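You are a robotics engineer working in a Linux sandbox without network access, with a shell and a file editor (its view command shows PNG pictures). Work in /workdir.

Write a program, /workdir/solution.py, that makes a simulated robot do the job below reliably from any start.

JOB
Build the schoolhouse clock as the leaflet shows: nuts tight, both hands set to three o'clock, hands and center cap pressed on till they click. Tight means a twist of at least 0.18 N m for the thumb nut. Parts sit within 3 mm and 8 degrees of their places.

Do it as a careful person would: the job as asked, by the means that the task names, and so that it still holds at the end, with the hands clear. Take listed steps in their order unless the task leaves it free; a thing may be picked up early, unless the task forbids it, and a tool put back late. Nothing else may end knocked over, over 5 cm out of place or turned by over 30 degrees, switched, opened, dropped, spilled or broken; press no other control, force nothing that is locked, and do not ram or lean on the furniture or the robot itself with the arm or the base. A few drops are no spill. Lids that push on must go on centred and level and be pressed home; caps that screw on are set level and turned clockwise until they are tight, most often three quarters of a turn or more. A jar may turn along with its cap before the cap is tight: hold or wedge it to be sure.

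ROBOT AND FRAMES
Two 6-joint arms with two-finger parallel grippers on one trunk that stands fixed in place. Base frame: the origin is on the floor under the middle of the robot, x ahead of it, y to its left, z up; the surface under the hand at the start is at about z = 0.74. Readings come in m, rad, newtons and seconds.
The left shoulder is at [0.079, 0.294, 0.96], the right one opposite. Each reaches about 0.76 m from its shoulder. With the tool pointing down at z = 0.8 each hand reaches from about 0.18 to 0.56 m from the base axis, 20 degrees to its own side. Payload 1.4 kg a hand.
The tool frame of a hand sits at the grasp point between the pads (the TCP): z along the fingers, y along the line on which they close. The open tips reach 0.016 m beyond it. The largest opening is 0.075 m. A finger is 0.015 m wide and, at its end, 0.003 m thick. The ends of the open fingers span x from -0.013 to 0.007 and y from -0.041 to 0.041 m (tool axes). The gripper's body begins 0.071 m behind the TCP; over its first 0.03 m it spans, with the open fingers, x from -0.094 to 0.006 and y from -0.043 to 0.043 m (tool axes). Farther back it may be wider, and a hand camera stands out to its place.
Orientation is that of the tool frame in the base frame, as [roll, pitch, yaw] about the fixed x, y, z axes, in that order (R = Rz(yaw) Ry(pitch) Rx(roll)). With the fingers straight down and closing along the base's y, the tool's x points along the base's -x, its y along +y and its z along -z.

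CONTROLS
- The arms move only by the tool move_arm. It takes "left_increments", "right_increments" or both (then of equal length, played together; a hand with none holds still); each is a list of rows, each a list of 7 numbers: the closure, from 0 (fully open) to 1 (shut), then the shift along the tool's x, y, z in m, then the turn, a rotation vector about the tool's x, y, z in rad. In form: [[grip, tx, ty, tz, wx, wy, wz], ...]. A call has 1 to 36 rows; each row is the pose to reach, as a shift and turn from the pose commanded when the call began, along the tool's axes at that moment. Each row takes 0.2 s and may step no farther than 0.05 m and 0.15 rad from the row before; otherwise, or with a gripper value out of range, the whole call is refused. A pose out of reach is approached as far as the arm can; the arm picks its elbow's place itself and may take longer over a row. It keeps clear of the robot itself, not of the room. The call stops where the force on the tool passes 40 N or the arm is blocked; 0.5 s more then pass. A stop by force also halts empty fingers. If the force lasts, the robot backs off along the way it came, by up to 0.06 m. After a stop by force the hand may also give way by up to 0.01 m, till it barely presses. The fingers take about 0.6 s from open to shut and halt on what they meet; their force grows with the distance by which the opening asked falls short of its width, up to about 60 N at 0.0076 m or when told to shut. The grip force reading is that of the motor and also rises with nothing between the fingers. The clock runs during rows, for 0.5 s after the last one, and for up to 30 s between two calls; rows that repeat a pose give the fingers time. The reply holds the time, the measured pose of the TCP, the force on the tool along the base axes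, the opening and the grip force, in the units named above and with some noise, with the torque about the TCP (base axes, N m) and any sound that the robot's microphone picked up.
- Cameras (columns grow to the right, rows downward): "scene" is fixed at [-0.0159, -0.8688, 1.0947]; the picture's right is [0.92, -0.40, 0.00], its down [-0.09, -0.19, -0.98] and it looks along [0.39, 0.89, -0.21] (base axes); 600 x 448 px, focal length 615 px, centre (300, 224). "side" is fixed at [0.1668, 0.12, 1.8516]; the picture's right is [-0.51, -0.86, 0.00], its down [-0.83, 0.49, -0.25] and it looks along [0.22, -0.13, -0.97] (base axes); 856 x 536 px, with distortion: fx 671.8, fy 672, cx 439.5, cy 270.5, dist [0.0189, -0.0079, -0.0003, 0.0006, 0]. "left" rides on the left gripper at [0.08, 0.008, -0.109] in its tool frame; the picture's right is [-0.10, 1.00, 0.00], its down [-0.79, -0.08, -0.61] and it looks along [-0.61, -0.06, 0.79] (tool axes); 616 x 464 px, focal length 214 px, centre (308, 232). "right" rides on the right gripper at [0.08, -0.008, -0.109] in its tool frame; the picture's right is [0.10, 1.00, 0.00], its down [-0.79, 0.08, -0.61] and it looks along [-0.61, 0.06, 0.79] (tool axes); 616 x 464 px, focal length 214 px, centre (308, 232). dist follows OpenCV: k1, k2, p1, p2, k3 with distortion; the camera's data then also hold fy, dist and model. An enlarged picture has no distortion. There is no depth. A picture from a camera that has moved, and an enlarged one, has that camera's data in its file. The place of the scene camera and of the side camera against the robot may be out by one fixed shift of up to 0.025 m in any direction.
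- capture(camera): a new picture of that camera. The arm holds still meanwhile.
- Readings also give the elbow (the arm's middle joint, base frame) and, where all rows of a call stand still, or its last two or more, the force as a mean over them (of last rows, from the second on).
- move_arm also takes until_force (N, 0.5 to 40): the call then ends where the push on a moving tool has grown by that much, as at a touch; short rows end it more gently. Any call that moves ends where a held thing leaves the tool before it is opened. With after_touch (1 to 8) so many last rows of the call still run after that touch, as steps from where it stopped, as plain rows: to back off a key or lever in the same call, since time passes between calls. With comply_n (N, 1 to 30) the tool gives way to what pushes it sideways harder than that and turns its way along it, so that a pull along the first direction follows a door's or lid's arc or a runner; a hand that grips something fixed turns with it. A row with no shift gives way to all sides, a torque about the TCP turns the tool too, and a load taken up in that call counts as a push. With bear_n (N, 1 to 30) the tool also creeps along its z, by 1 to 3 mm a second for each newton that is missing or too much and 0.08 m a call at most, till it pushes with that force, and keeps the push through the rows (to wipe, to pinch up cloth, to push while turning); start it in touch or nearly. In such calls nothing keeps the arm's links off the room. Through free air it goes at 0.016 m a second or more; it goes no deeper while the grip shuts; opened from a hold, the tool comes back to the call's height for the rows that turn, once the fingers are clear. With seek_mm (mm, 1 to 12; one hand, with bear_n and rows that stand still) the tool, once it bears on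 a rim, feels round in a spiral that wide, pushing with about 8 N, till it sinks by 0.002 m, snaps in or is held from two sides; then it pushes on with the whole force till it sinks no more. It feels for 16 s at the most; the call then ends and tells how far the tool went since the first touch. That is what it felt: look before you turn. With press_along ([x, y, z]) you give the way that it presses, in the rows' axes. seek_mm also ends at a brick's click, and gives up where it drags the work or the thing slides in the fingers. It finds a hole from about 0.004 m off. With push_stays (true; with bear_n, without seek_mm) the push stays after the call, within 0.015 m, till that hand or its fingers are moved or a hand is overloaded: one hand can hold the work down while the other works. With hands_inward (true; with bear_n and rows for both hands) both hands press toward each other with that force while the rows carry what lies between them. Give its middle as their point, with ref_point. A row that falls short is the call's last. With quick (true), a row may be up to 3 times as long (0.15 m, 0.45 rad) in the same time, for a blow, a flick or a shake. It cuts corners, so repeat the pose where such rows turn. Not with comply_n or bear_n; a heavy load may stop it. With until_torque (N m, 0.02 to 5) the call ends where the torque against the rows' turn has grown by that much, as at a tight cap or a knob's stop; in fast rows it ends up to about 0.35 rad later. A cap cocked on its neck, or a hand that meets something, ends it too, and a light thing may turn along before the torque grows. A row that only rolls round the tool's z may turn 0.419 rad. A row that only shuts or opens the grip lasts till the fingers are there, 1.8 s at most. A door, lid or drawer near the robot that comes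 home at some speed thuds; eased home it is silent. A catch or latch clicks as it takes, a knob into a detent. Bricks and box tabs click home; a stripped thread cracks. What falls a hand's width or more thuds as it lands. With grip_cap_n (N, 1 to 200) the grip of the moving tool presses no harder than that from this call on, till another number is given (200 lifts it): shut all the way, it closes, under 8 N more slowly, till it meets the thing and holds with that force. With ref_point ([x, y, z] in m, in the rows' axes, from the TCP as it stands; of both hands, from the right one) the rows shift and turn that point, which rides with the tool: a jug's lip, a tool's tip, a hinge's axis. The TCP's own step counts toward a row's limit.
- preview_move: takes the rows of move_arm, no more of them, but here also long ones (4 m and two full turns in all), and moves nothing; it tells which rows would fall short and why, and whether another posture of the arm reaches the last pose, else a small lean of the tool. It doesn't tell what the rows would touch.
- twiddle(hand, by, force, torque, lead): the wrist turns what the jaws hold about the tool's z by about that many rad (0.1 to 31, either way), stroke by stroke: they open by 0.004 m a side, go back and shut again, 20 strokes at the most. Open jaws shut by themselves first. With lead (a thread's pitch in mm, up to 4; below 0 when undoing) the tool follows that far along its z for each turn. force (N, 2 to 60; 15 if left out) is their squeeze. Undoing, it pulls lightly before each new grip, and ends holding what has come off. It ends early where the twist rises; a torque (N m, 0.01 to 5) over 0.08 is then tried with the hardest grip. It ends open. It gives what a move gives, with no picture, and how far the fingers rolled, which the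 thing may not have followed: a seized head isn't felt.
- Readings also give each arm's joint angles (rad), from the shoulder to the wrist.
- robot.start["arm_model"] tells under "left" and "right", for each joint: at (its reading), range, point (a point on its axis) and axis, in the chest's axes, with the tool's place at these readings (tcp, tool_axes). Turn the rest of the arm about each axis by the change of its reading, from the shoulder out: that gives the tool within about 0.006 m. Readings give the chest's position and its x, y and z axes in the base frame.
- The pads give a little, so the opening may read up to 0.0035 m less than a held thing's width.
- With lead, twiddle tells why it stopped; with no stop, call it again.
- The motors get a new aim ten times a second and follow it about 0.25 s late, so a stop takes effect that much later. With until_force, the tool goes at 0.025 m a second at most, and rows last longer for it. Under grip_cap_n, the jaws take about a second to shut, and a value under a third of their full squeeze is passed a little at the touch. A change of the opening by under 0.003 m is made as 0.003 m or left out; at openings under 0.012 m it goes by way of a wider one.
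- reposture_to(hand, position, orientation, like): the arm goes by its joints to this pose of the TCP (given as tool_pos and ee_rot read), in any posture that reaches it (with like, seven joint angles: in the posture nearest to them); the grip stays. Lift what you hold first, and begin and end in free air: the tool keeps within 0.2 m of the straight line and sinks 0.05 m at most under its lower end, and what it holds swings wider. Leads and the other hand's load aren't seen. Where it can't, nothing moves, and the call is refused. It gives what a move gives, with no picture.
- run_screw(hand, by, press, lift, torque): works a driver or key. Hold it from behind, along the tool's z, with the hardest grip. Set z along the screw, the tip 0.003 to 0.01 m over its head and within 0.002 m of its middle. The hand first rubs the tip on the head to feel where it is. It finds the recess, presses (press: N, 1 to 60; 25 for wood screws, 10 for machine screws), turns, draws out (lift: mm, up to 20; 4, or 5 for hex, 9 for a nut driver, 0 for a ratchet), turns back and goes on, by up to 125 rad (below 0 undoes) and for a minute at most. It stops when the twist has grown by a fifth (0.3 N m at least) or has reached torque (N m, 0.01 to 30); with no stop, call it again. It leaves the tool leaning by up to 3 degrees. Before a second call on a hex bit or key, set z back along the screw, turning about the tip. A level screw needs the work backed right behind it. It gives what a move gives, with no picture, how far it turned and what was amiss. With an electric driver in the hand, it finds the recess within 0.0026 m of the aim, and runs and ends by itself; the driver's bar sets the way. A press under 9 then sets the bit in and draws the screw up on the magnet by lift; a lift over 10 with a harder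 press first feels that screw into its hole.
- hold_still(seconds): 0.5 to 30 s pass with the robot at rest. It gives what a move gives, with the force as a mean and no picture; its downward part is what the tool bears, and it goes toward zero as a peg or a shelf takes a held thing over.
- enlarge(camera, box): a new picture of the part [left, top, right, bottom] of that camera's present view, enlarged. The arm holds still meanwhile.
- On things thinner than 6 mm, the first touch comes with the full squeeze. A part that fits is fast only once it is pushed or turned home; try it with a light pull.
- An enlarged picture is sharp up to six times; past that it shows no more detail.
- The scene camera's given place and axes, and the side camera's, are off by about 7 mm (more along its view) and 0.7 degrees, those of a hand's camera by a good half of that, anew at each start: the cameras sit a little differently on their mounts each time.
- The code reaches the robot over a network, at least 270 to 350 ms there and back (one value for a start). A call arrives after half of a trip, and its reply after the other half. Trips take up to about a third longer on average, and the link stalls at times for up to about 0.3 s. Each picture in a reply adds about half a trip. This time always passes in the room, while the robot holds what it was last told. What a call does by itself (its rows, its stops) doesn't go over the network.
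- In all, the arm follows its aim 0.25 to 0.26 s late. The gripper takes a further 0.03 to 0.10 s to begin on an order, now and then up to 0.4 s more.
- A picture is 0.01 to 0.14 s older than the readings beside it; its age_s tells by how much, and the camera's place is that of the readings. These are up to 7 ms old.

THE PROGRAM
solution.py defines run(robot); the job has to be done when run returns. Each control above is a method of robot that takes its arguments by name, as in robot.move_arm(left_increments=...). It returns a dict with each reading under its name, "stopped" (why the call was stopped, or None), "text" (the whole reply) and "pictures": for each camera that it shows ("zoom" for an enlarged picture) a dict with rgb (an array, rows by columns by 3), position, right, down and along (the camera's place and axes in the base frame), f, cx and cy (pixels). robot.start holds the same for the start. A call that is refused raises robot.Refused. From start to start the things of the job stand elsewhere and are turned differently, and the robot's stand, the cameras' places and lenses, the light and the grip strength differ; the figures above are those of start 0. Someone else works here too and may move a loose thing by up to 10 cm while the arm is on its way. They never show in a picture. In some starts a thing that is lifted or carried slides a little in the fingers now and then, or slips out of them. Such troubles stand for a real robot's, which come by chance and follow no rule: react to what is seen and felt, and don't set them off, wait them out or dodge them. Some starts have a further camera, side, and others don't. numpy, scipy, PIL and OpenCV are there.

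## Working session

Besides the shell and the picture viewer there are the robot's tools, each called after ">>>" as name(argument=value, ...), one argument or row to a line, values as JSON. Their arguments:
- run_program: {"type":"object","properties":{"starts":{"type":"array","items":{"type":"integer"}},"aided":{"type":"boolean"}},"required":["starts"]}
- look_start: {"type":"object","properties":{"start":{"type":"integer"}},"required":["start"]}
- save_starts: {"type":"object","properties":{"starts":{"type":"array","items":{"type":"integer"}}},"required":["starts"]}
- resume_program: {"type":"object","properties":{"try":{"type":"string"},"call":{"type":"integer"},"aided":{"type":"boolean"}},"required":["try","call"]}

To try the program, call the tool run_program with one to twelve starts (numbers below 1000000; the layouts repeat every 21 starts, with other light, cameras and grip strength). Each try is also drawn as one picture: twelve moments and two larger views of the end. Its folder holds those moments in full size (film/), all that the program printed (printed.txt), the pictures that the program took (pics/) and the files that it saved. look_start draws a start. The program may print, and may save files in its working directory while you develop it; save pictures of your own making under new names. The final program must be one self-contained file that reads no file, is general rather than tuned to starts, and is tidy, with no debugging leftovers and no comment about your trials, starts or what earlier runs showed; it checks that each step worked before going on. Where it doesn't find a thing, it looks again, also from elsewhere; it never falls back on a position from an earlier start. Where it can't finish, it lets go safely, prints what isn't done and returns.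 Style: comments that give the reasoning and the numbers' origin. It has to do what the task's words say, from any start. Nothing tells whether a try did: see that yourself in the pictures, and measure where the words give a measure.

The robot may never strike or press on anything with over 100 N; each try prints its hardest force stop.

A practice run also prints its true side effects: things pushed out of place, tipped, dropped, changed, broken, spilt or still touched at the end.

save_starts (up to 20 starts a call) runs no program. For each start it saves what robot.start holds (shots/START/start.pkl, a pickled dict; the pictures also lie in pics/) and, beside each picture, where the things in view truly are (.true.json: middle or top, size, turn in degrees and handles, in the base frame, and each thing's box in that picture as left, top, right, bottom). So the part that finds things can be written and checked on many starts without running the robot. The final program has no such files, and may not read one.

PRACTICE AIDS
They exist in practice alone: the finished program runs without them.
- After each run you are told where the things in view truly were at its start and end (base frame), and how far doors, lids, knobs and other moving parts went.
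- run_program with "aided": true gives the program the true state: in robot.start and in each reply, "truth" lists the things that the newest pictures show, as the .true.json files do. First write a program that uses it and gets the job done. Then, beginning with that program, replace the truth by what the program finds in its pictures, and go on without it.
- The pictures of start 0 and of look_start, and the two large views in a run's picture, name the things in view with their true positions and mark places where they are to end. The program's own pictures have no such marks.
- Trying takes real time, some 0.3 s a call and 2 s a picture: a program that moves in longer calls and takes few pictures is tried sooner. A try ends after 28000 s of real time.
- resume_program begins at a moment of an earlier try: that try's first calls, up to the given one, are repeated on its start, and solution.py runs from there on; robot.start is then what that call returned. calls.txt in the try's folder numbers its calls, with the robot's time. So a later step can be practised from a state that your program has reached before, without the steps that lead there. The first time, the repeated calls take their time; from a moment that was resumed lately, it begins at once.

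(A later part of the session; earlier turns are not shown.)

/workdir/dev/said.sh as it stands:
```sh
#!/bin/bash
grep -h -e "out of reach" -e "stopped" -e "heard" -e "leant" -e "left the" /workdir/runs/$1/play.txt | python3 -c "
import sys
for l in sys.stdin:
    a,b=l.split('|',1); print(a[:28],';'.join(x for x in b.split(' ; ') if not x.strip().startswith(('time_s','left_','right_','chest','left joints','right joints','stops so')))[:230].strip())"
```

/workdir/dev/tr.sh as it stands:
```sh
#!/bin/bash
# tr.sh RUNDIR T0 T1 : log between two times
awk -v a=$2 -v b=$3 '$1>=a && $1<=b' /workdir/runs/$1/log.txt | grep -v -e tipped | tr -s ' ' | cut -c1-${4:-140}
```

>>> run_program(
  starts=[62,63,64,65,66,67,68,69,70,71,72,73],
)

```text
start 62: the program ran to its end; ended at 1522 s after 817 calls; force stops 1, the hardest at 40 N; side effects: none; picture: runs/041_start62/film.png
truly, at the start (base frame, m): clock back middle [0.442, 0.126, 0.77], turned -98.0 degrees; minute gear middle [0.272, 0.136, 0.763], turned 65.0 degrees; double gear middle [0.622, -0.259, 0.747], turned -163.0 degrees; hour gear middle [0.305, -0.022, 0.755], turned -166.0 degrees; clock dial middle [0.502, 0.333, 0.746], turned -96.0 degrees; thumb nut middle [0.489, -0.034, 0.745], turned 86.0 degrees; thumb nut middle [0.28, -0.111, 0.745], turned -160.0 degrees; thumb nut middle [0.285, 0.186, 0.745], turned -51.0 degrees; short hour hand middle [0.425, -0.125, 0.744], turned 92.0 degrees; long minute hand middle [0.314, 0.348, 0.744], turned 137.0 degrees; center cap middle [0.557, -0.003, 0.745], turned -158.0 degrees; blue bead middle [0.365, -0.216, 0.748], turned -90.0 degrees; yellow bead middle [0.431, -0.216, 0.748], turned -90.0 degrees; yellow bead middle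 [0.365, -0.282, 0.748], turned -90.0 degrees; blue bead middle [0.431, -0.282, 0.748], turned -90.0 degrees; red bead middle [0.497, -0.216, 0.748], turned -90.0 degrees
truly, at the end (base frame, m): clock back middle [0.387, 0.078, 0.77], turned 155.0 degrees; minute gear middle [0.396, 0.097, 0.771], turned -48.0 degrees; hour gear middle [0.396, 0.097, 0.77], turned 73.0 degrees; clock dial middle [0.388, 0.078, 0.77], turned 155.0 degrees; thumb nut middle [0.369, 0.173, 0.773], turned 171.0 degrees; thumb nut middle [0.36, 0.021, 0.773], turned 27.0 degrees; thumb nut middle [0.472, 0.124, 0.773], turned -163.0 degrees; short hour hand middle [0.384, 0.102, 0.781], turned 155.0 degrees; long minute hand middle [0.386, 0.076, 0.79], turned 155.0 degrees; center cap middle [0.396, 0.097, 0.8], turned -36.0 degrees; yellow bead middle [0.365, -0.282, 0.748], turned -90.0 degrees; red bead middle [0.365, -0.348, 0.748], turned -90.0 degrees; blue bead middle [0.365, -0.216, 0.748], turned -90.0 degrees; blue bead middle [0.431, -0.282, 0.748], turned -90.0 degrees; green bead middle [0.431, -0.348, 0.748], turned -90.0 degrees; yellow bead middle [0.431, -0.216, 0.748], turned -90.0 degrees
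trouble: 905 the right arm was stopped: stopped in row 2 (left hand): the force on the tool passed its limit at 40 N (the readings are from after the stop); the commanded pose is now the measured one
The clock is built.

start 63: the program ran to its end; ended at 1428 s after 778 calls; force stops 0; side effects: none; picture: runs/041_start63/film.png
truly, at the start (base frame, m): clock back middle [0.471, 0.122, 0.77], turned -89.0 degrees; minute gear middle [0.479, -0.022, 0.763], turned 158.0 degrees; double gear middle [0.303, 0.034, 0.747], turned 21.0 degrees; hour gear middle [0.619, 0.174, 0.755], turned -10.0 degrees; clock dial middle [0.543, 0.323, 0.746], turned 75.0 degrees; thumb nut middle [0.309, -0.167, 0.745], turned 38.0 degrees; thumb nut middle [0.389, 0.0, 0.745], turned -154.0 degrees; thumb nut middle [0.555, 0.002, 0.745], turned -5.0 degrees; short hour hand middle [0.539, -0.092, 0.744], turned -137.0 degrees; long minute hand middle [0.316, 0.137, 0.744], turned 111.0 degrees; center cap middle [0.363, -0.1, 0.745], turned 81.0 degrees; blue bead middle [0.365, -0.216, 0.748], turned -90.0 degrees; yellow bead middle [0.431, -0.216, 0.748], turned -90.0 degrees; yellow bead middle [0.365, -0.282, 0.748], turned -90.0 degrees; blue bead middle [0.431, -0.282, 0.748], turned -90.0 degrees; red bead middle [0.497, -0.216, 0.748], turned -90.0 degrees
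truly, at the end (base frame, m): clock back middle [0.386, 0.064, 0.77], turned -45.0 degrees; minute gear middle [0.371, 0.05, 0.771], turned 23.0 degrees; double gear middle [0.394, 0.027, 0.755], turned 53.0 degrees; hour gear middle [0.371, 0.049, 0.77], turned -36.0 degrees; clock dial middle [0.384, 0.063, 0.77], turned -45.0 degrees; thumb nut middle [0.43, 0.109, 0.773], turned -68.0 degrees; thumb nut middle [0.291, 0.049, 0.773], turned -105.0 degrees; thumb nut middle [0.372, -0.031, 0.773], turned -10.0 degrees; short hour hand middle [0.38, 0.04, 0.781], turned -45.0 degrees; long minute hand middle [0.388, 0.066, 0.79], turned -44.0 degrees; center cap middle [0.371, 0.049, 0.8], turned -98.0 degrees; yellow bead middle [0.365, -0.282, 0.748], turned -90.0 degrees; red bead middle [0.365, -0.348, 0.748], turned -90.0 degrees; blue bead middle [0.365, -0.216, 0.748], turned -90.0 degrees; blue bead middle [0.431, -0.282, 0.748], turned -90.0 degrees; green bead middle [0.431, -0.348, 0.748], turned -90.0 degrees
The clock is built.

start 64: the program ran to its end; ended at 1460 s after 772 calls; force stops 0; side effects: none; picture: runs/041_start64/film.png
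truly, at the start (base frame, m): clock back middle [0.587, 0.066, 0.77], turned -93.0 degrees; minute gear middle [0.355, 0.152, 0.763], turned -99.0 degrees; double gear middle [0.646, 0.291, 0.747], turned 170.0 degrees; hour gear middle [0.587, -0.139, 0.755], turned 84.0 degrees; clock dial middle [0.512, 0.334, 0.746], turned 0.0 degrees; thumb nut middle [0.38, -0.151, 0.745], turned -90.0 degrees; thumb nut middle [0.507, -0.097, 0.745], turned 68.0 degrees; thumb nut middle [0.435, 0.158, 0.745], turned -145.0 degrees; short hour hand middle [0.369, 0.075, 0.744], turned -65.0 degrees; long minute hand middle [0.378, 0.249, 0.744], turned 132.0 degrees; center cap middle [0.423, 0.053, 0.745], turned -152.0 degrees; blue bead middle [0.415, -0.216, 0.748], turned -90.0 degrees; yellow bead middle [0.481, -0.216, 0.748], turned -90.0 degrees; yellow bead middle [0.415, -0.282, 0.748], turned -90.0 degrees; blue bead middle [0.481, -0.282, 0.748], turned -90.0 degrees; red bead middle [0.547, -0.216, 0.748], turned -90.0 degrees
truly, at the end (base frame, m): clock back middle [0.388, -0.08, 0.77], turned 143.0 degrees; minute gear middle [0.401, -0.063, 0.771], turned -5.0 degrees; double gear middle [0.375, -0.044, 0.755], turned -24.0 degrees; hour gear middle [0.401, -0.064, 0.77], turned 26.0 degrees; clock dial middle [0.389, -0.079, 0.77], turned 143.0 degrees; thumb nut middle [0.39, 0.016, 0.773], turned -55.0 degrees; thumb nut middle [0.351, -0.131, 0.773], turned -108.0 degrees; thumb nut middle [0.481, -0.052, 0.773], turned 116.0 degrees; short hour hand middle [0.391, -0.056, 0.781], turned 143.0 degrees; long minute hand middle [0.387, -0.082, 0.79], turned 143.0 degrees; center cap middle [0.401, -0.063, 0.8], turned -166.0 degrees; yellow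 bead middle [0.415, -0.282, 0.748], turned -90.0 degrees; red bead middle [0.415, -0.348, 0.748], turned -90.0 degrees; blue bead middle [0.415, -0.216, 0.748], turned -90.0 degrees; blue bead middle [0.481, -0.282, 0.748], turned -90.0 degrees; green bead middle [0.481, -0.348, 0.748], turned -90.0 degrees
trouble: 372 the hour gear does not go down
The clock is built.

start 65: the program ran to its end; ended at 1443 s after 775 calls; force stops 0; side effects: none; picture: runs/041_start65/film.png
truly, at the start (base frame, m): clock back middle [0.515, 0.157, 0.77], turned -82.0 degrees; minute gear middle [0.384, 0.105, 0.763], turned 44.0 degrees; double gear middle [0.667, 0.094, 0.747], turned 84.0 degrees; hour gear middle [0.577, 0.01, 0.755], turned 66.0 degrees; clock dial middle [0.556, 0.395, 0.746], turned -38.0 degrees; thumb nut middle [0.436, -0.053, 0.745], turned -121.0 degrees; thumb nut middle [0.651, -0.168, 0.745], turned -154.0 degrees; thumb nut middle [0.429, 0.015, 0.745], turned -144.0 degrees; short hour hand middle [0.334, 0.09, 0.744], turned -95.0 degrees; long minute hand middle [0.384, 0.3, 0.744], turned 119.0 degrees; center cap middle [0.588, -0.085, 0.745], turned 102.0 degrees; top bar middle [0.4, -0.45, 0.748], turned -90.0 degrees; middle beam middle [0.465, -0.45, 0.746], turned -90.0 degrees; red bead middle [0.415, -0.298, 0.748], turned -90.0 degrees; green bead middle [0.481, -0.298, 0.748], turned -90.0 degrees; yellow bead middle [0.415, -0.232, 0.748], turned -90.0 degrees
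truly, at the end (base frame, m): clock back middle [0.404, 0.062, 0.77], turned 157.0 degrees; minute gear middle [0.413, 0.081, 0.771], turned -73.0 degrees; double gear middle [0.383, 0.093, 0.755], turned -90.0 degrees; hour gear middle [0.412, 0.081, 0.77], turned -72.0 degrees; clock dial middle [0.406, 0.062, 0.77], turned 157.0 degrees; thumb nut middle [0.38, 0.003, 0.773], turned 33.0 degrees; thumb nut middle [0.382, 0.155, 0.773], turned -127.0 degrees; thumb nut middle [0.487, 0.112, 0.773], turned 72.0 degrees; short hour hand middle [0.4, 0.086, 0.781], turned 158.0 degrees; long minute hand middle [0.404, 0.06, 0.79], turned 158.0 degrees; center cap middle [0.412, 0.081, 0.8], turned 62.0 degrees; red bead middle [0.415, -0.298, 0.748], turned -90.0 degrees; yellow bead middle [0.415, -0.232, 0.748], turned -90.0 degrees; top bar middle [0.4, -0.45, 0.748], turned -90.0 degrees; blue bead middle [0.415, -0.166, 0.748], turned -90.0 degrees; green bead middle [0.481, -0.298, 0.748], turned -90.0 degrees
The clock is built.

start 66: the program ran to its end; ended at 1483 s after 823 calls; force stops 0; side effects: none; picture: runs/041_start66/film.png
truly, at the start (base frame, m): clock back middle [0.445, 0.134, 0.77], turned 0.0 degrees; minute gear middle [0.61, 0.045, 0.763], turned -128.0 degrees; double gear middle [0.557, -0.025, 0.747], turned 71.0 degrees; hour gear middle [0.537, -0.128, 0.755], turned -82.0 degrees; clock dial middle [0.591, 0.338, 0.746], turned -98.0 degrees; thumb nut middle [0.579, 0.106, 0.745], turned -43.0 degrees; thumb nut middle [0.453, -0.031, 0.745], turned -159.0 degrees; thumb nut middle [0.432, -0.105, 0.745], turned 120.0 degrees; short hour hand middle [0.665, -0.118, 0.744], turned -131.0 degrees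; long minute hand middle [0.376, 0.344, 0.744], turned -29.0 degrees; center cap middle [0.582, 0.21, 0.745], turned 62.0 degrees; top bar middle [0.4, -0.5, 0.748], turned -90.0 degrees; red bead middle [0.415, -0.348, 0.748], turned -90.0 degrees; yellow bead middle [0.415, -0.282, 0.748], turned -90.0 degrees; middle beam middle [0.465, -0.5, 0.746], turned -90.0 degrees; green bead middle [0.481, -0.348, 0.748], turned -90.0 degrees
truly, at the end (base frame, m): clock back middle [0.412, 0.084, 0.77], turned -167.0 degrees; minute gear middle [0.407, 0.104, 0.771], turned 121.0 degrees; double gear middle [0.376, 0.097, 0.755], turned 48.0 degrees; hour gear middle [0.407, 0.105, 0.77], turned -118.0 degrees; clock dial middle [0.413, 0.085, 0.77], turned -168.0 degrees; thumb nut middle [0.451, 0.172, 0.773], turned -101.0 degrees; thumb nut middle [0.426, 0.022, 0.773], turned -148.0 degrees; thumb nut middle [0.34, 0.147, 0.773], turned 49.0 degrees; short hour hand middle [0.395, 0.102, 0.781], turned -167.0 degrees; long minute hand middle [0.413, 0.081, 0.79], turned -167.0 degrees; center cap middle [0.408, 0.104, 0.8], turned 108.0 degrees; yellow bead middle [0.415, -0.282, 0.748], turned -90.0 degrees; red bead middle [0.415, -0.348, 0.748], turned -90.0 degrees; blue bead middle [0.415, -0.216, 0.748], turned -90.0 degrees; blue bead middle [0.481, -0.282, 0.748], turned -90.0 degrees; green bead middle [0.481, -0.348, 0.748], turned -90.0 degrees
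trouble: 408 the hour gear does not go down
The clock is built.

start 67: the program ran to its end; ended at 1442 s after 770 calls; force stops 0; side effects: none; picture: runs/041_start67/film.png
truly, at the start (base frame, m): clock back middle [0.424, 0.138, 0.77], turned 92.0 degrees; minute gear middle [0.523, 0.009, 0.763], turned -160.0 degrees; double gear middle [0.522, -0.063, 0.747], turned 160.0 degrees; hour gear middle [0.632, 0.161, 0.755], turned -81.0 degrees; clock dial middle [0.558, 0.333, 0.746], turned -88.0 degrees; thumb nut middle [0.378, -0.099, 0.745], turned 9.0 degrees; thumb nut middle [0.331, -0.001, 0.745], turned 10.0 degrees; thumb nut middle [0.386, 0.008, 0.745], turned 97.0 degrees; short hour hand middle [0.331, -0.184, 0.744], turned 157.0 degrees; long minute hand middle [0.388, 0.383, 0.744], turned -37.0 degrees; center cap middle [0.598, 0.076, 0.745], turned -136.0 degrees; top bar middle [0.4, -0.5, 0.748], turned -90.0 degrees; red bead middle [0.415, -0.348, 0.748], turned -90.0 degrees; middle beam middle [0.465, -0.5, 0.746], turned -90.0 degrees; yellow bead middle [0.415, -0.282, 0.748], turned -90.0 degrees; green bead middle [0.481, -0.348, 0.748], turned -90.0 degrees
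truly, at the end (base frame, m): clock back middle [0.397, 0.077, 0.77], turned 33.0 degrees; minute gear middle [0.409, 0.059, 0.771], turned 144.0 degrees; double gear middle [0.436, 0.076, 0.755], turned 163.0 degrees; hour gear middle [0.409, 0.06, 0.77], turned 144.0 degrees; clock dial middle [0.398, 0.076, 0.77], turned 32.0 degrees; thumb nut middle [0.391, -0.019, 0.773], turned -6.0 degrees; thumb nut middle [0.364, 0.13, 0.773], turned -12.0 degrees; thumb nut middle [0.487, 0.042, 0.773], turned 29.0 degrees; short hour hand middle [0.419, 0.067, 0.781], turned 32.0 degrees; long minute hand middle [0.396, 0.079, 0.79], turned 32.0 degrees; center cap middle [0.409, 0.059, 0.8], turned -171.0 degrees; yellow bead middle [0.415, -0.282, 0.748], turned -90.0 degrees; red bead middle [0.415, -0.348, 0.748], turned -90.0 degrees; blue bead middle [0.415, -0.216, 0.748], turned -90.0 degrees; top bar middle [0.4, -0.5, 0.748], turned -90.0 degrees; blue bead middle [0.481, -0.282, 0.748], turned -90.0 degrees
trouble: 281 moved meanwhile: hour gear
The clock is built.

start 68: the program ran to its end; ended at 1521 s after 831 calls; force stops 0; side effects: none; picture: runs/041_start68/film.png
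truly, at the start (base frame, m): clock back middle [0.496, -0.114, 0.77], turned -135.0 degrees; minute gear middle [0.345, -0.042, 0.763], turned 151.0 degrees; double gear middle [0.435, -0.241, 0.747], turned 24.0 degrees; hour gear middle [0.418, 0.053, 0.755], turned 48.0 degrees; clock dial middle [0.658, 0.007, 0.746], turned 137.0 degrees; thumb nut middle [0.453, -0.372, 0.745], turned 106.0 degrees; thumb nut middle [0.407, -0.023, 0.745], turned 130.0 degrees; thumb nut middle [0.536, -0.253, 0.745], turned -157.0 degrees; short hour hand middle [0.283, -0.091, 0.744], turned 15.0 degrees; long minute hand middle [0.493, 0.113, 0.744], turned -122.0 degrees; center cap middle [0.37, -0.32, 0.745], turned 28.0 degrees; red bead middle [0.269, -0.363, 0.748], turned -135.0 degrees; yellow bead middle [0.223, -0.316, 0.748], turned -135.0 degrees; blue bead middle [0.176, -0.269, 0.748], turned -135.0 degrees; red bead middle [0.223, -0.409, 0.748], turned -135.0 degrees; blue bead middle [0.176, -0.363, 0.748], turned -135.0 degrees
truly, at the end (base frame, m): clock back middle [0.345, -0.068, 0.77], turned 40.0 degrees; minute gear middle [0.358, -0.085, 0.771], turned 34.0 degrees; double gear middle [0.383, -0.064, 0.755], turned 31.0 degrees; hour gear middle [0.358, -0.085, 0.77], turned -25.0 degrees; clock dial middle [0.346, -0.069, 0.77], turned 40.0 degrees; thumb nut middle [0.352, -0.165, 0.773], turned 78.0 degrees; thumb nut middle [0.305, -0.02, 0.773], turned 24.0 degrees; thumb nut middle [0.439, -0.092, 0.773], turned 111.0 degrees; short hour hand middle [0.368, -0.077, 0.781], turned 40.0 degrees; long minute hand middle [0.343, -0.067, 0.79], turned 40.0 degrees; center cap middle [0.359, -0.084, 0.8], turned -118.0 degrees; yellow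 bead middle [0.223, -0.316, 0.748], turned -135.0 degrees; blue bead middle [0.176, -0.269, 0.748], turned -135.0 degrees; red bead middle [0.269, -0.363, 0.748], turned -135.0 degrees; blue bead middle [0.176, -0.363, 0.748], turned -135.0 degrees; yellow bead middle [0.129, -0.316, 0.748], turned -135.0 degrees
trouble: 190 the nut is not where it was
trouble: 495 moved meanwhile: nut
The clock is built.

start 69: the program ran to its end; ended at 1404 s after 775 calls; force stops 0; side effects: none; picture: runs/041_start69/film.png
truly, at the start (base frame, m): clock back middle [0.481, 0.02, 0.77], turned -90.0 degrees; minute gear middle [0.465, -0.24, 0.763], turned 10.0 degrees; double gear middle [0.565, -0.152, 0.747], turned -42.0 degrees; hour gear middle [0.57, -0.251, 0.755], turned -105.0 degrees; clock dial middle [0.537, 0.223, 0.746], turned 174.0 degrees; thumb nut middle [0.467, -0.135, 0.745], turned 85.0 degrees; thumb nut middle [0.352, -0.081, 0.745], turned 47.0 degrees; thumb nut middle [0.405, -0.198, 0.745], turned -10.0 degrees; short hour hand middle [0.34, -0.004, 0.744], turned -159.0 degrees; long minute hand middle [0.401, 0.166, 0.744], turned 27.0 degrees; center cap middle [0.621, -0.047, 0.745], turned -170.0 degrees; yellow bead middle [0.431, -0.316, 0.748], turned -90.0 degrees; blue bead middle [0.365, -0.316, 0.748], turned -90.0 degrees; blue bead middle [0.431, -0.382, 0.748], turned -90.0 degrees; yellow bead middle [0.365, -0.382, 0.748], turned -90.0 degrees; red bead middle [0.497, -0.316, 0.748], turned -90.0 degrees
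truly, at the end (base frame, m): clock back middle [0.355, -0.067, 0.77], turned 144.0 degrees; minute gear middle [0.367, -0.05, 0.771], turned -5.0 degrees; double gear middle [0.342, -0.031, 0.755], turned -95.0 degrees; hour gear middle [0.367, -0.05, 0.77], turned 89.0 degrees; clock dial middle [0.355, -0.066, 0.77], turned 144.0 degrees; thumb nut middle [0.355, 0.03, 0.773], turned 31.0 degrees; thumb nut middle [0.318, -0.118, 0.773], turned -58.0 degrees; thumb nut middle [0.447, -0.037, 0.773], turned -72.0 degrees; short hour hand middle [0.357, -0.043, 0.781], turned 144.0 degrees; long minute hand middle [0.353, -0.069, 0.79], turned 144.0 degrees; center cap middle [0.367, -0.05, 0.8], turned -132.0 degrees; blue bead middle [0.365, -0.316, 0.748], turned -90.0 degrees; yellow bead middle [0.365, -0.382, 0.748], turned -90.0 degrees; yellow bead middle [0.431, -0.316, 0.748], turned -90.0 degrees; red bead middle [0.365, -0.448, 0.748], turned -90.0 degrees; blue bead middle [0.431, -0.382, 0.748], turned -90.0 degrees
The clock is built.

start 70: the program ran to its end; ended at 1436 s after 762 calls; force stops 0; side effects: none; picture: runs/041_start70/film.png
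truly, at the start (base frame, m): clock back middle [0.561, -0.078, 0.77], turned 34.0 degrees; minute gear middle [0.385, 0.041, 0.763], turned 28.0 degrees; double gear middle [0.498, -0.396, 0.747], turned -150.0 degrees; hour gear middle [0.533, -0.261, 0.755], turned -154.0 degrees; clock dial middle [0.721, 0.076, 0.746], turned -140.0 degrees; thumb nut middle [0.358, -0.154, 0.745], turned 107.0 degrees; thumb nut middle [0.324, -0.077, 0.745], turned -169.0 degrees; thumb nut middle [0.467, -0.172, 0.745], turned -65.0 degrees; short hour hand middle [0.417, -0.21, 0.744], turned 46.0 degrees; long minute hand middle [0.578, 0.158, 0.744], turned -170.0 degrees; center cap middle [0.462, 0.086, 0.745], turned 29.0 degrees; yellow bead middle [0.293, -0.245, 0.748], turned -135.0 degrees; red bead middle [0.34, -0.292, 0.748], turned -135.0 degrees; blue bead middle [0.247, -0.199, 0.748], turned -135.0 degrees; blue bead middle [0.247, -0.292, 0.748], turned -135.0 degrees; red bead middle [0.293, -0.339, 0.748], turned -135.0 degrees
truly, at the end (base frame, m): clock back middle [0.341, -0.07, 0.77], turned 30.0 degrees; minute gear middle [0.351, -0.089, 0.771], turned 31.0 degrees; double gear middle [0.379, -0.072, 0.755], turned -103.0 degrees; hour gear middle [0.351, -0.089, 0.77], turned 154.0 degrees; clock dial middle [0.341, -0.071, 0.77], turned 30.0 degrees; thumb nut middle [0.429, -0.109, 0.773], turned 90.0 degrees; thumb nut middle [0.309, -0.016, 0.773], turned 35.0 degrees; thumb nut middle [0.331, -0.166, 0.773], turned -77.0 degrees; short hour hand middle [0.362, -0.082, 0.781], turned 30.0 degrees; long minute hand middle [0.339, -0.068, 0.79], turned 30.0 degrees; center cap middle [0.351, -0.088, 0.8], turned 155.0 degrees; blue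 bead middle [0.247, -0.292, 0.748], turned -135.0 degrees; green bead middle [0.2, -0.339, 0.748], turned -135.0 degrees; yellow bead middle [0.2, -0.245, 0.748], turned -135.0 degrees; red bead middle [0.153, -0.292, 0.748], turned -135.0 degrees; red bead middle [0.293, -0.339, 0.748], turned -135.0 degrees
The clock is built.

start 71: the program ran to its end; ended at 1322 s after 718 calls; force stops 0; side effects: none; picture: runs/041_start71/film.png
truly, at the start (base frame, m): clock back middle [0.473, 0.124, 0.77], turned -94.0 degrees; minute gear middle [0.456, -0.119, 0.763], turned 2.0 degrees; double gear middle [0.623, 0.166, 0.747], turned 69.0 degrees; hour gear middle [0.601, -0.149, 0.755], turned -177.0 degrees; clock dial middle [0.521, 0.35, 0.746], turned 50.0 degrees; thumb nut middle [0.301, -0.137, 0.745], turned -146.0 degrees; thumb nut middle [0.484, -0.05, 0.745], turned -46.0 degrees; thumb nut middle [0.33, 0.092, 0.745], turned -74.0 degrees; short hour hand middle [0.344, 0.297, 0.744], turned -53.0 degrees; long minute hand middle [0.338, 0.394, 0.744], turned 52.0 degrees; center cap middle [0.386, -0.052, 0.745], turned -133.0 degrees; red bead middle [0.365, -0.348, 0.748], turned -90.0 degrees; top bar middle [0.35, -0.5, 0.748], turned -90.0 degrees; yellow bead middle [0.365, -0.282, 0.748], turned -90.0 degrees; green bead middle [0.431, -0.348, 0.748], turned -90.0 degrees; middle beam middle [0.415, -0.5, 0.746], turned -90.0 degrees
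truly, at the end (base frame, m): clock back middle [0.346, 0.093, 0.77], turned 34.0 degrees; minute gear middle [0.358, 0.076, 0.771], turned -153.0 degrees; double gear middle [0.384, 0.094, 0.755], turned 108.0 degrees; hour gear middle [0.357, 0.076, 0.77], turned 36.0 degrees; clock dial middle [0.346, 0.092, 0.77], turned 34.0 degrees; thumb nut middle [0.437, 0.06, 0.773], turned -74.0 degrees; thumb nut middle [0.342, -0.003, 0.773], turned -167.0 degrees; thumb nut middle [0.311, 0.146, 0.773], turned -3.0 degrees; short hour hand middle [0.368, 0.083, 0.781], turned 35.0 degrees; long minute hand middle [0.344, 0.095, 0.79], turned 35.0 degrees; center cap middle [0.358, 0.076, 0.8], turned -78.0 degrees; yellow bead middle [0.365, -0.282, 0.748], turned -90.0 degrees; red bead middle [0.365, -0.348, 0.748], turned -90.0 degrees; blue bead middle [0.365, -0.216, 0.748], turned -90.0 degrees; blue bead middle [0.431, -0.282, 0.748], turned -90.0 degrees; green bead middle [0.431, -0.348, 0.748], turned -90.0 degrees
The clock is built.

start 72: the program ran to its end; ended at 203 s after 100 calls; force stops 0; side effects: none; picture: runs/041_start72/film.png
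truly, at the start (base frame, m): clock back middle [0.353, 0.117, 0.77], turned 86.0 degrees; minute gear middle [0.475, -0.014, 0.763], turned -121.0 degrees; double gear middle [0.581, 0.095, 0.747], turned 78.0 degrees; hour gear middle [0.378, -0.125, 0.755], turned -176.0 degrees; clock dial middle [0.501, 0.335, 0.746], turned -74.0 degrees; thumb nut middle [0.477, -0.092, 0.745], turned -38.0 degrees; thumb nut middle [0.513, 0.068, 0.745], turned -1.0 degrees; thumb nut middle [0.297, -0.065, 0.745], turned 179.0 degrees; short hour hand middle [0.389, -0.026, 0.744], turned 90.0 degrees; long minute hand middle [0.3, 0.367, 0.744], turned 114.0 degrees; center cap middle [0.647, -0.156, 0.745], turned 45.0 degrees; top bar middle [0.3, -0.5, 0.748], turned -90.0 degrees; red bead middle [0.315, -0.348, 0.748], turned -90.0 degrees; middle beam middle [0.365, -0.5, 0.746], turned -90.0 degrees; green bead middle [0.381, -0.348, 0.748], turned -90.0 degrees; yellow bead middle [0.315, -0.282, 0.748], turned -90.0 degrees
truly, at the end (base frame, m): clock back middle [0.353, 0.117, 0.77], turned 86.0 degrees; minute gear middle [0.475, -0.014, 0.763], turned -121.0 degrees; double gear middle [0.581, 0.095, 0.747], turned 78.0 degrees; hour gear middle [0.378, -0.125, 0.755], turned -176.0 degrees; clock dial middle [0.501, 0.335, 0.746], turned -74.0 degrees; thumb nut middle [0.477, -0.092, 0.745], turned -38.0 degrees; thumb nut middle [0.513, 0.068, 0.745], turned -1.0 degrees; thumb nut middle [0.297, -0.065, 0.745], turned 179.0 degrees; short hour hand middle [0.389, -0.026, 0.744], turned 90.0 degrees; long minute hand middle [0.3, 0.367, 0.744], turned 114.0 degrees; center cap middle [0.647, -0.156, 0.745], turned 45.0 degrees; blue bead middle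 [0.315, -0.216, 0.748], turned -90.0 degrees; yellow bead middle [0.315, -0.282, 0.748], turned -90.0 degrees; red bead middle [0.315, -0.348, 0.748], turned -90.0 degrees; yellow bead middle [0.381, -0.216, 0.748], turned -90.0 degrees; blue bead middle [0.381, -0.282, 0.748], turned -90.0 degrees
trouble: 46 the right arm fell short
trouble: 95 the right arm fell short
trouble: 145 the right arm fell short
trouble: 147 the right arm fell short
trouble: 196 the right arm fell short
Given up: the right arm fell short
Not done: dial, minute gear, double gear, hour gear, nut, nut, nut, hour hand, minute hand, cap

start 73: the program ran to its end; ended at 1371 s after 752 calls; force stops 0; side effects: none; picture: runs/041_start73/film.png
truly, at the start (base frame, m): clock back middle [0.401, 0.111, 0.77], turned 98.0 degrees; minute gear middle [0.608, -0.079, 0.763], turned 126.0 degrees; double gear middle [0.546, -0.052, 0.747], turned -68.0 degrees; hour gear middle [0.565, 0.123, 0.755], turned -109.0 degrees; clock dial middle [0.535, 0.329, 0.746], turned 1.0 degrees; thumb nut middle [0.306, -0.028, 0.745], turned 43.0 degrees; thumb nut middle [0.37, -0.036, 0.745], turned -17.0 degrees; thumb nut middle [0.345, -0.098, 0.745], turned -78.0 degrees; short hour hand middle [0.574, -0.191, 0.744], turned -104.0 degrees; long minute hand middle [0.35, 0.309, 0.744], turned -108.0 degrees; center cap middle [0.287, -0.203, 0.745], turned -6.0 degrees; top bar middle [0.35, -0.5, 0.748], turned -90.0 degrees; red bead middle [0.365, -0.348, 0.748], turned -90.0 degrees; middle beam middle [0.415, -0.5, 0.746], turned -90.0 degrees; green bead middle [0.431, -0.348, 0.748], turned -90.0 degrees; yellow bead middle [0.365, -0.282, 0.748], turned -90.0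 degrees
truly, at the end (base frame, m): clock back middle [0.351, 0.08, 0.77], turned 155.0 degrees; minute gear middle [0.36, 0.099, 0.771], turned -83.0 degrees; double gear middle [0.331, 0.113, 0.755], turned 65.0 degrees; hour gear middle [0.36, 0.099, 0.77], turned -81.0 degrees; clock dial middle [0.352, 0.081, 0.77], turned 154.0 degrees; thumb nut middle [0.324, 0.023, 0.773], turned 163.0 degrees; thumb nut middle [0.333, 0.175, 0.773], turned -9.0 degrees; thumb nut middle [0.436, 0.126, 0.773], turned 58.0 degrees; short hour hand middle [0.348, 0.105, 0.781], turned 154.0 degrees; long minute hand middle [0.35, 0.078, 0.79], turned 154.0 degrees; center cap middle [0.36, 0.099, 0.8], turned -46.0 degrees; yellow bead middle [0.365, -0.282, 0.748], turned -90.0 degrees; red bead middle [0.365, -0.348, 0.748], turned -90.0 degrees; blue bead middle [0.365, -0.216, 0.748], turned -90.0 degrees; blue bead middle [0.431, -0.282, 0.748], turned -90.0 degrees; green bead middle [0.431, -0.348, 0.748], turned -90.0 degrees
The clock is built.
```

```bash
cd /workdir; cp solution.py dev/sol_041.py
dev/tr.sh 041_start72 20 100 | head -50; dev/said.sh 041_start72 | cut -c1-400 | head; for s in 62 63 64 65 66 67 68 69 70 71 73; do echo == $s; dev/said.sh 041_start$s | grep -v "heard: snap$" | cut -c1-250; done
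```

```text
 21.2 posture 0.878 [371.7 113.89 739.83 0.05 0.38 84.43]
 26.0 posture 0.89 [368.95 118.8 742.11 -0.04 0.29 86.03]
 30.8 posture 0.707 [373.05 116.27 738.17 -0.2 0.25 86.21]
 30.8 flaws [ -0. -9.81 -15.63 21.54 2.59 -32.86 28.55 6.63 180.97 25.85] 0.695
 36.6 back? 0.822 3
 40.7 mount [0.98, 0.98, 0.98] [ 1.22 0.41 -2.44 0.34 0.12 -0.05]
 40.7 posture 0.866 [367.68 120.8 740.33 1.56 0.58 88.81]
 45.5 TROUBLE the right arm fell short
 56.2 back? 0.819 1
 58.2 mount [0.96, 0.96, 0.96] [-0.01 0.02 0.05 0.02 0.03 0.03]
 58.2 posture 0.721 [374.47 119.49 742.73 2.62 1.12 86.36]
 63.3 posture 0.882 [390.21 117.03 734.88 -1.72 -2.01 87.48]
 70.7 posture 0.898 [371.81 119.94 739.66 -1.38 0.36 87.64]
 75.7 posture 0.89 [371.06 118.61 742.29 -0.65 -0.12 86.25]
 80.4 posture 0.704 [374.17 116.85 737.66 -0.74 -0. 86.36]
 80.4 flaws [ 1.71 -16.78 -5.83 12.93 2.99 -30.69 34.05 10.11 148.31 20.15] 1.66
 86.3 back? 0.797 3
 90.4 mount [0.97, 0.97, 0.97] [0. 0.04 0.02 0.06 0.02 0.07]
 90.4 posture 0.88 [367.8 121.47 740.37 1.66 0.39 89.03]
 95.2 TROUBLE the right arm fell short
  45.5 play right n=16 {}  right hand out of reach, approached as far as the arm can: row 14 (row 14: the arm would meet the other arm; short by 0.004 m and 0.035 rad);the right forearm leant on something, up to 4 N
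  95.2 play right n=16 {}  right hand out of reach, approached as far as the arm can: row 14 (row 14: the arm would meet the other arm; short by 0.004 m and 0.035 rad);the right forearm leant on something, up to 10 N
 144.9 play right n=16 {}  right hand out of reach, approached as far as the arm can: row 14 (row 14: the arm would meet the other arm; short by 0.004 m and 0.035 rad);the right forearm leant on something, up to 8 N
 147.1 play right n=1 {}  right hand out of reach, approached as far as the arm can: row 1 (row 1: the arm would meet the other arm; short by 0.003 m and 0.035 rad)
 195.6 play right n=16 {}  right hand out of reach, approached as far as the arm can: row 7 (row 7: the arm would meet the other arm; short by 0.008 m and 0.087 rad)
== 62
 905.3 play right n=8 {}  stopped in row 2 (left hand): the force on the tool passed its limit at 40 N (the readings are from after the stop); the commanded pose is now the measured one
== 63
== 64
== 65
== 66
== 67
== 68
== 69
== 70
== 71
== 73
```

```bash
cd /workdir; dev/tr.sh 041_start64 335 420 | cut -c1-120; echo; dev/tr.sh 041_start66 372 450 | cut -c1-120
```

```text
 336.7 clock 0.936 [ 393.54 -67.22 739.56 0.05 0.25 -125.17]
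 336.7 load hour gear 0.871 0.871 19.7 change [-0.15 0.01 0.12 -0.03 -0.07 0.11] in tool [ 5.74 0.05 24.94]
 341.2 at [-1.26 1.46] 60.5 0 push 0 [3.2, 1.5, -0.4] 
 342.9 at [-0.1 0.13] 53.1 0 push 0 [-1.2, 0.2, 0.0] 
 342.9 clock 0.911 [ 393.11 -67.05 740.68 0.01 0.16 -125.07]
 342.9 load hour gear 0.86 0.848 19.7 change [-0.1 0.05 0.08 0.02 -0.07 0.13] in tool [ 5.71 0.07 25. ]
 346.7 at [ 2.4 -1.12] 40.4 0 push 2 [-0.9, -0.5, 0.1] 
 346.7 CAUGHT hour gear 1 [ 2.4 -1.12] in tool [2.23 1.12]
 348.4 at [ 0.54 -1.41] 39.7 0 push 0 [0.0, -1.4, 6.0] 
 349.9 at [ 0.79 -1.6 ] 39.8 0 push 2 [0.8, 0.8, 4.6] 
 351.4 at [ 1.2 -0.6] 39.5 0 push 2 [-0.1, -0.3, 3.7] 
 352.9 at [ 1.42 -1.17] 39.6 0 push 2 [-0.1, -0.3, 3.2] 
 354.4 at [ 1.4 -1.08] 39.6 0 push 2 [-1.4, 0.2, 3.2] 
 356.1 at [ 0.55 -1.7 ] 39.4 0 push 2 [-0.1, -1.4, 3.7] 
 357.8 at [ 0.87 -0.67] 39.6 0 push 2 [0.8, 0.5, 5.2] 
 359.3 at [ 0.69 -1.01] 39.6 0 push 2 [0.9, 0.6, 4.3] 
 360.7 at [ 0.8 -0.73] 39.7 0 push 2 [0.4, -0.9, 4.7] 
 362.6 at [ 1.13 -1.34] 39.5 0 push 2 [-0.1, -0.7, 3.7] 
 364.3 at [ 1.22 -1.5 ] 39.5 0 push 2 [-0.5, -0.1, 2.6] 
 366.0 at [ 1.28 -0.82] 39.3 0 push 2 [-0.8, -0.2, 3.2] 
 367.9 at [ 0.75 -1.23] 39.5 0 push 2 [1.3, -0.1, 4.4] 
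 369.8 at [ 1.45 -0.15] 39.8 0 push 2 [-1.0, -0.3, 1.7] 
 371.6 at [ 1.34 -1.25] 38.5 0 push 2 [-1.7, -1.0, 1.5] 
 371.6 TROUBLE the hour gear does not go down
 377.0 go right 1 11.8 [ 220. -300. 1000. 0. 180. 0.]
 380.6 go right 1 6.12 [ 393.15 -67.13 840.68 38.84 -175.73 -0.2 ]
 385.3 clock 0.955 [ 392.33 -67. 740.25 0.1 0.12 -124.74]
 387.2 clock 0.955 [ 392.48 -67.25 740.51 0.13 0.11 -124.62]
 387.2 FITTED hour gear 0.584 [ 0.37 -0.34 0. 0. -0.05 5.46]
 391.8 close in [-1.21 0.58 -0.43]
 393.1 grip hour gear 19.7
 393.1 clock 0.944 [ 392.64 -67.13 741.25 0.26 0.1 -124.83]
 393.1 load hour gear 0.57 0.379 19.7 change [ 0.55 -0.45 0.47 0.03 0.04 1. ] in tool [-0.35 0.11 24.11]
 396.3 at [ 0.14 -0.45] 14.8 0 push 0 [1.5, 1.0, 1.2] 
 398.2 at [ 0.55 -0.26] 15 0 push 0 [0.0, -1.0, 0.3] 
 400.1 at [-0.2 0.19] 14.8 0 push 0 [0.5, 1.2, 0.1] 
 401.6 at [-0.14 0.77] 14.3 0 push 2 [2.9, 1.5, 3.7] 
 406.3 clock 0.946 [ 393.05 -68.51 740.77 0.06 0.17 -125. ]
 406.3 FITTED hour gear 0.588 [ 0.18 0.38 0.03 -0.02 0.03 0.03]
 406.3 ===== 3 calls 252 cpu 12.4
 406.3 PLAN dial pick 0.00978 seat 0.000335 direct 0.182 staged inf
 406.3 go right 1 2 [ 220. -300. 1000. 0. 180. 0.]
 411.1 go left 1 4.62 [ 393.07 -68.63 828.97 -175.59 -38.93 -0.02]
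 418.8 clock 0.944 [ 391.12 -69.71 744.99 -0.2 -0.22 -125.77]

 374.4 at [-0.51 0.24] 40.9 0 push 2 [-3.4, -3.4, 1.7] 
 375.8 at [-0.81 0.3 ] 40.8 0 push 2 [-1.6, -1.9, 2.7] 
 378.4 at [-0.94 -1.13] 40.9 0 push 2 [-4.4, -4.1, 1.1] 
 379.9 at [-0.92 -0.73] 40.7 0 push 2 [-2.7, -2.6, 2.4] 
 382.3 at [-1.21 -0.26] 41 0 push 2 [2.3, 1.4, 1.4] 
 383.8 at [-1.05 -0.21] 40.5 0 push 2 [-0.4, -1.2, 4.4] 
 383.8 CAUGHT hour gear 36 [-1.21 -0.26] in tool [-0.85 0.83]
 385.5 at [-1.2 -0.15] 40.1 0 push 0 [-4.2, -5.5, 4.4] 
 387.0 at [-0.95 -0.31] 40.1 0 push 2 [-2.2, -3.4, 3.1] 
 388.4 at [-0.89 0.03] 40.3 0 push 2 [-1.5, -1.0, 3.7] 
 389.9 at [-0.89 0.03] 40.2 0 push 2 [-3.7, -3.0, 3.6] 
 391.3 at [-0.51 -0.04] 40 0 push 2 [-4.0, -2.8, 2.7] 
 393.0 at [-1.22 0.12] 40.1 0 push 2 [1.7, 0.2, 4.6] 
 394.6 at [-1.02 0. ] 40 0 push 2 [-1.2, -2.6, 3.1] 
 396.1 at [-0.81 0.22] 39.9 0 push 2 [0.7, -0.8, 6.0] 
 397.6 at [-0.68 0.22] 39.9 0 push 2 [1.6, 1.7, 5.5] 
 399.4 at [-0.64 -0.01] 40.1 0 push 2 [-2.4, -2.8, 3.5] 
 401.1 at [-0.31 0.27] 40 0 push 2 [-1.2, -2.0, 2.7] 
 402.7 at [-0.3 0.31] 40.2 0 push 2 [-3.4, -1.7, 3.5] 
 404.6 at [-1.63 0.12] 39.9 0 push 2 [1.2, 0.1, 4.3] 
 406.4 at [-0.8 0.4] 40.2 0 push 2 [2.0, 2.2, 6.1] 
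 408.3 at [-0.84 -0.78] 37.2 0 push 2 [-1.4, -2.8, 1.9] 
 408.3 TROUBLE the hour gear does not go down
 413.3 go right 1 2 [ 220. -300. 1000. 0. 180. 0.]
 418.6 go left 3 2 [ 378.56 96.63 840.97 -20.7 -178.61 0.01]
 423.8 clock 0.947 [377.57 93.42 741.14 0.05 -0.08 -58.72]
 425.6 clock 0.963 [377.91 94.1 741.88 0.04 -0.09 -58.64]
 425.6 FITTED hour gear 0.629 [ 0.26 -0.74 -0.23 -0.03 0.04 4.97]
 430.1 close in [-1.96 0.88 0.95]
 431.3 close in [ 1.15 -0.04 0.91]
 432.6 grip hour gear 19.8
 432.6 clock 0.951 [378.17 93.96 742.12 0.04 -0.13 -58.51]
 432.6 load hour gear 0.585 0.108 19.8 change [ 0.11 0.1 0.4 0.04 -0.03 6.98] in tool [ 1.09 -0.01 25.5 ]
 435.7 at [-0.08 -0.06] 14.6 0 push 0 [-0.4, -0.5, 0.8] 
 437.6 at [-0.24 0.15] 14.6 0 push 0 [0.7, -1.5, 0.3] 
 439.4 at [0.01 0.01] 14.7 0 push 0 [0.1, -0.8, 0.6] 
 440.9 at [ 0.09 -0.21] 14.1 0 push 2 [0.2, 0.4, 2.5] 
 445.8 clock 0.959 [378.12 93.58 742.16 0.08 -0.09 -58.71]
 445.8 FITTED hour gear 0.635 [ 0.1 0.15 -0.36 -0.01 -0.06 11.44]
 445.8 ===== 3 calls 283 cpu 11.3
 445.8 PLAN dial pick 0.0601 seat 0.00229 direct 0.576 staged inf
 445.8 go left 1 1.91 [377.24 92.13 831.33 -86.57 146.09 8.63]
```

```bash
cd /workdir; awk '/PICK hour gear/{f=1} f&&$1<376{print}' runs/041_start66/log.txt | grep -v -e tipped -e "push 0" | tr -s ' ' | cut -c1-125 | awk 'NR<14 || NR%2==0' | head -60; python3 dev/st1.py 041
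```

```text
 215.5 PICK hour gear right 0.262 0.4
 215.5 go right 1 4.98 [ 529.44 -120.53 811.77 -26.7 155.04 5.41]
 221.9 locate hour gear 0.988 [ 529.59 -121.34 738.96 -0.41 0.12 15.72] moved [-3. -1.92 -1.04]
 224.3 locate hour gear 0.996 [ 529.17 -120.93 738.69 -0.52 0.19 15.76] moved [-0.42 0.41 -0.26]
 227.1 close in [ 0.15 -0.21 0.47]
 228.3 grip hour gear 19.8
 229.8 load hour gear 0.876 0.659 19.8 change [-0.61 -0.06 0.87 -0.1 0.14 11.27] in tool [ 7.56 -0.02 24.88]
 229.8 go right 3 2 [ 381. 99.51 841.68 -116.24 113.7 24.02]
 235.7 clock 0.913 [380.86 102.12 740.83 -0.13 0.2 -58.67]
 235.7 load hour gear 0.949 0.943 19.8 change [-0.03 0.04 0.03 -0.01 0.14 -0.2 ] in tool [ 7.58 0.01 24.83]
 241.4 clock 0.909 [381.36 102.14 741.57 -0.05 0.19 -58.86]
 241.4 load hour gear 0.972 0.966 19.7 change [-0.02 0.03 -0.02 0.07 0.1 -0.1 ] in tool [ 7.61 0.05 24.85]
 245.1 at [-0.64 0.39] 44.7 0 push 2 [4.4, 3.2, 4.9] 
 247.6 at [0.78 0.26] 44.5 0 push 2 [-0.3, -1.8, 1.4] 
 251.5 at [ 0.69 -0.09] 44.4 0 push 2 [-1.2, -1.3, 2.2] 
 255.4 at [ 0.18 -2.05] 44.3 0 push 2 [-0.8, 0.0, 1.3] 
 256.9 clock 0.908 [379.24 99.97 740.62 -0.11 0.22 -58.73]
 260.4 at [-0.24 0.58] 45.1 0 push 2 [-0.6, -1.9, 2.6] 
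 265.3 at [-0.31 -0.71] 45 0 push 2 [-1.5, -1.6, 3.4] 
 267.8 clock 0.905 [378.65 98.55 741.04 -0.1 0.22 -58.76]
 271.4 at [-0.42 0.31] 44.7 0 push 2 [1.3, 1.6, 3.5] 
 275.3 at [0.23 0.35] 44 0 push 2 [-0.7, -0.2, 3.2] 
 279.2 at [-0.54 0.1 ] 44.3 0 push 2 [-0.1, 1.0, 2.7] 
 283.1 at [0.1 0.48] 43.8 0 push 2 [-0.3, 0.4, 4.2] 
 283.1 load hour gear 0.949 0.96 19.7 change [-0.01 0.01 0. 0.05 0.05 -0.13] in tool [ 7.67 0.1 24.8 ]
 288.1 at [-0.28 0.38] 44.2 0 push 2 [-0.9, -0.8, 3.5] 
 292.0 at [-0.1 0.47] 44 0 push 2 [-1.2, -1.5, 4.1] 
 295.9 at [-0.87 0.79] 43.6 0 push 2 [1.9, 0.9, 4.4] 
 299.8 at [-1.1 0.58] 43.7 0 push 2 [0.1, -0.6, 3.1] 
 299.8 load hour gear 0.954 0.966 19.7 change [-0.02 0. 0.01 0.03 0.04 -0.14] in tool [ 7.68 0.1 24.79]
 304.8 at [-0.16 1.06] 43.2 0 push 2 [-1.0, -0.5, 3.9] 
 308.8 at [0.19 1.27] 42.9 0 push 2 [-2.1, -1.8, 4.4] 
 312.7 at [1.08 1.25] 42.9 0 push 2 [-0.7, -0.3, 3.5] 
 316.6 at [1.63 0.92] 42.8 0 push 2 [-0.1, 1.0, 1.9] 
 316.6 load hour gear 0.955 0.954 19.7 change [-0.01 0. -0. 0.02 0.04 -0.13] in tool [ 7.69 0.1 24.79]
 321.6 at [-1.31 -0.31] 42.8 0 push 2 [-0.1, 0.7, 3.0] 
 325.5 at [ 0.37 -0.98] 42.5 0 push 2 [-0.4, -1.5, 2.3] 
 329.4 at [ 0.59 -1.19] 42.5 0 push 2 [-2.0, -2.1, 2.0] 
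 333.3 at [-0.05 -1.09] 42.3 0 push 2 [-0.8, -0.9, 3.4] 
 333.3 load hour gear 0.954 0.955 19.6 change [-0.03 0.01 0.02 0. 0.03 -0.15] in tool [ 7.71 0.1 24.76]
 338.3 at [1.32 0.11] 42.3 0 push 2 [-1.8, -0.7, 3.6] 
 342.2 at [0.35 0.6 ] 42.3 0 push 2 [-1.0, -0.7, 4.0] 
 346.1 at [0.63 0.36] 42.1 0 push 2 [-2.4, -3.0, 2.3] 
 350.0 at [0.68 0.59] 42 0 push 2 [-1.4, -1.3, 2.8] 
 350.0 load hour gear 0.949 0.954 19.6 change [ 0. -0. -0. 0. 0.03 -0.14] in tool [ 7.71 0.1 24.76]
 355.1 at [-0.46 1.03] 41.8 0 push 2 [1.5, 1.3, 5.2] 
 359.0 at [-0.38 1.12] 41.5 0 push 2 [-1.1, -1.2, 4.5] 
 362.9 at [-0.56 2.94] 41.3 0 push 2 [0.2, 0.9, 4.3] 
 366.9 at [-2.29 2.18] 41.2 0 push 2 [0.2, 0.1, 3.7] 
 366.9 load hour gear 0.955 0.949 19.6 change [-0.01 -0. 0. 0. 0.04 -0.16] in tool [ 7.72 0.1 24.76]
 371.9 at [-0.56 1.06] 41 0 push 2 [1.3, -0.8, 4.4] 
 375.8 at [-0.81 0.3 ] 40.8 0 push 2 [-1.6, -1.9, 2.7] 
041_start62  893.7 load nut 0.806 0.833 24.5 change [-0.37  0.73  1.07  0.   -0.01  1.36] in tool [ 1.31  0.09 18.3 ]
041_start62  934.0 load nut 0.814 0.463 24.1 change [-0.49  0.93  0.84  0.01  0.01 -0.87] in tool [ 1.55  0.1  18.53]
041_start65  125.4 load minute gear 0.907 0.753 10.8 change [-0.11  1.17  2.09 -0.05  0.03  0.5 ] in tool [-0.07 -0.06 34.
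041_start65  274.9 load double gear 0.932 0.285 13.2 change [ 0.32 -0.26  0.07 -0.91 -1.26  3.77] in tool [11.32 -0.04 23.
041_start65  450.4 load nut 0.585 0 24.6 change [ 2.82 -0.15  0.   -0.   -0.01  0.22] in tool [-1.77 -0.04 19.41]
041_start69  184.2 load back 0.816 0.266 5.2 change [-0.07 -0.33 -6.21 -0.18  0.03 -1.63] in tool [ 8.95 -0.06 49.61]
041_start69 1343.2 load cap 0.939 0.969 15.7 change [ 1.52  1.01 -0.71 -0.01 -0.01  6.97] in tool [ 7.24  0.21 20.18]
041_start70  208.5 load back 0.813 0.294 5.2 change [ 1.15 -0.99 -3.19 -1.48 -1.73 -1.67] in tool [18.97  0.06 43.52]
041_start71  212.8 load double gear 0.938 0.146 13.7 change [-0.2   0.15  0.01  0.66  1.08 -3.97] in tool [ 9.81 -0.03 23.
041_start73 1319.9 load cap 0.615 0 15.5 change [-0.02 -1.85 -2.04  0.    0.    3.15] in tool [-0.8  -0.15 20.97]
minute gear blocked [-2.5] 
   caught [ -8.8 -10.3  -8.3  -8.7  -8.4  -9.2  -6.3  -8.7  -5.8  -8.8 -10.2] 
   taps [1, 1, 1, 1, 1, 1, 1, 1, 1, 1, 1]
double gear blocked [-0.5  0.2  0.1 -0.2 -0.9  0.3  0.1] 
   caught [ -8.8  -6.6  -8.4  -7.3 -10.6  -8.   -6.6  -7.1  -7.   -6.   -9.6] 
   taps [2, 4, 3, 3, 3, 1, 1, 1, 2, 4, 1]
hour gear blocked [-0.1 -3.1 -0.5] 
   caught [-5.8 -5.8 -5.7 -8.5 -5.6 -6.1 -5.7 -6.3 -6.1 -6.  -6.7] 
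   taps [1, 2, 1, 1, 36, 1, 1, 1, 1, 1, 3]
dial blocked [ 0.   0.6 -1. ] 
   caught [-8.7 -9.1 -9.7 -8.6 -8.1 -9.2 -6.8 -9.6 -9.4 -7.2 -8.6] 
   taps [1, 1, 1, 2, 1, 1, 1, 1, 1, 11, 5]
hour hand blocked [-0.3 -0.9  0.1 -0.2  0.3 -2.7 -3.8] 
   caught [-6.5 -6.8 -4.9 -5.9 -4.4 -5.5 -6.6 -5.1 -6.2 -5.8 -6.9] 
   taps [8, 2, 7, 1, 2, 2, 1, 1, 1, 1, 1]
minute hand blocked [-4.3 -0.2 -0.8 -1.7] 
   caught [-6.4 -6.  -6.  -6.3 -6.6 -6.9 -5.3 -6.5 -7.7 -6.4 -6. ] 
   taps [1, 2, 1, 1, 1, 2, 1, 1, 2, 1, 1]
cap blocked [-2.3 -2.3 -2.6] 
   caught [-5.  -6.6 -5.9 -5.  -6.6 -6.8 -3.8 -3.9 -5.6 -4.9 -6.8] 
   taps [1, 3, 1, 1, 1, 1, 1, 2, 1, 1, 5]
nut blocked [] 
   caught [] 
   taps []
```

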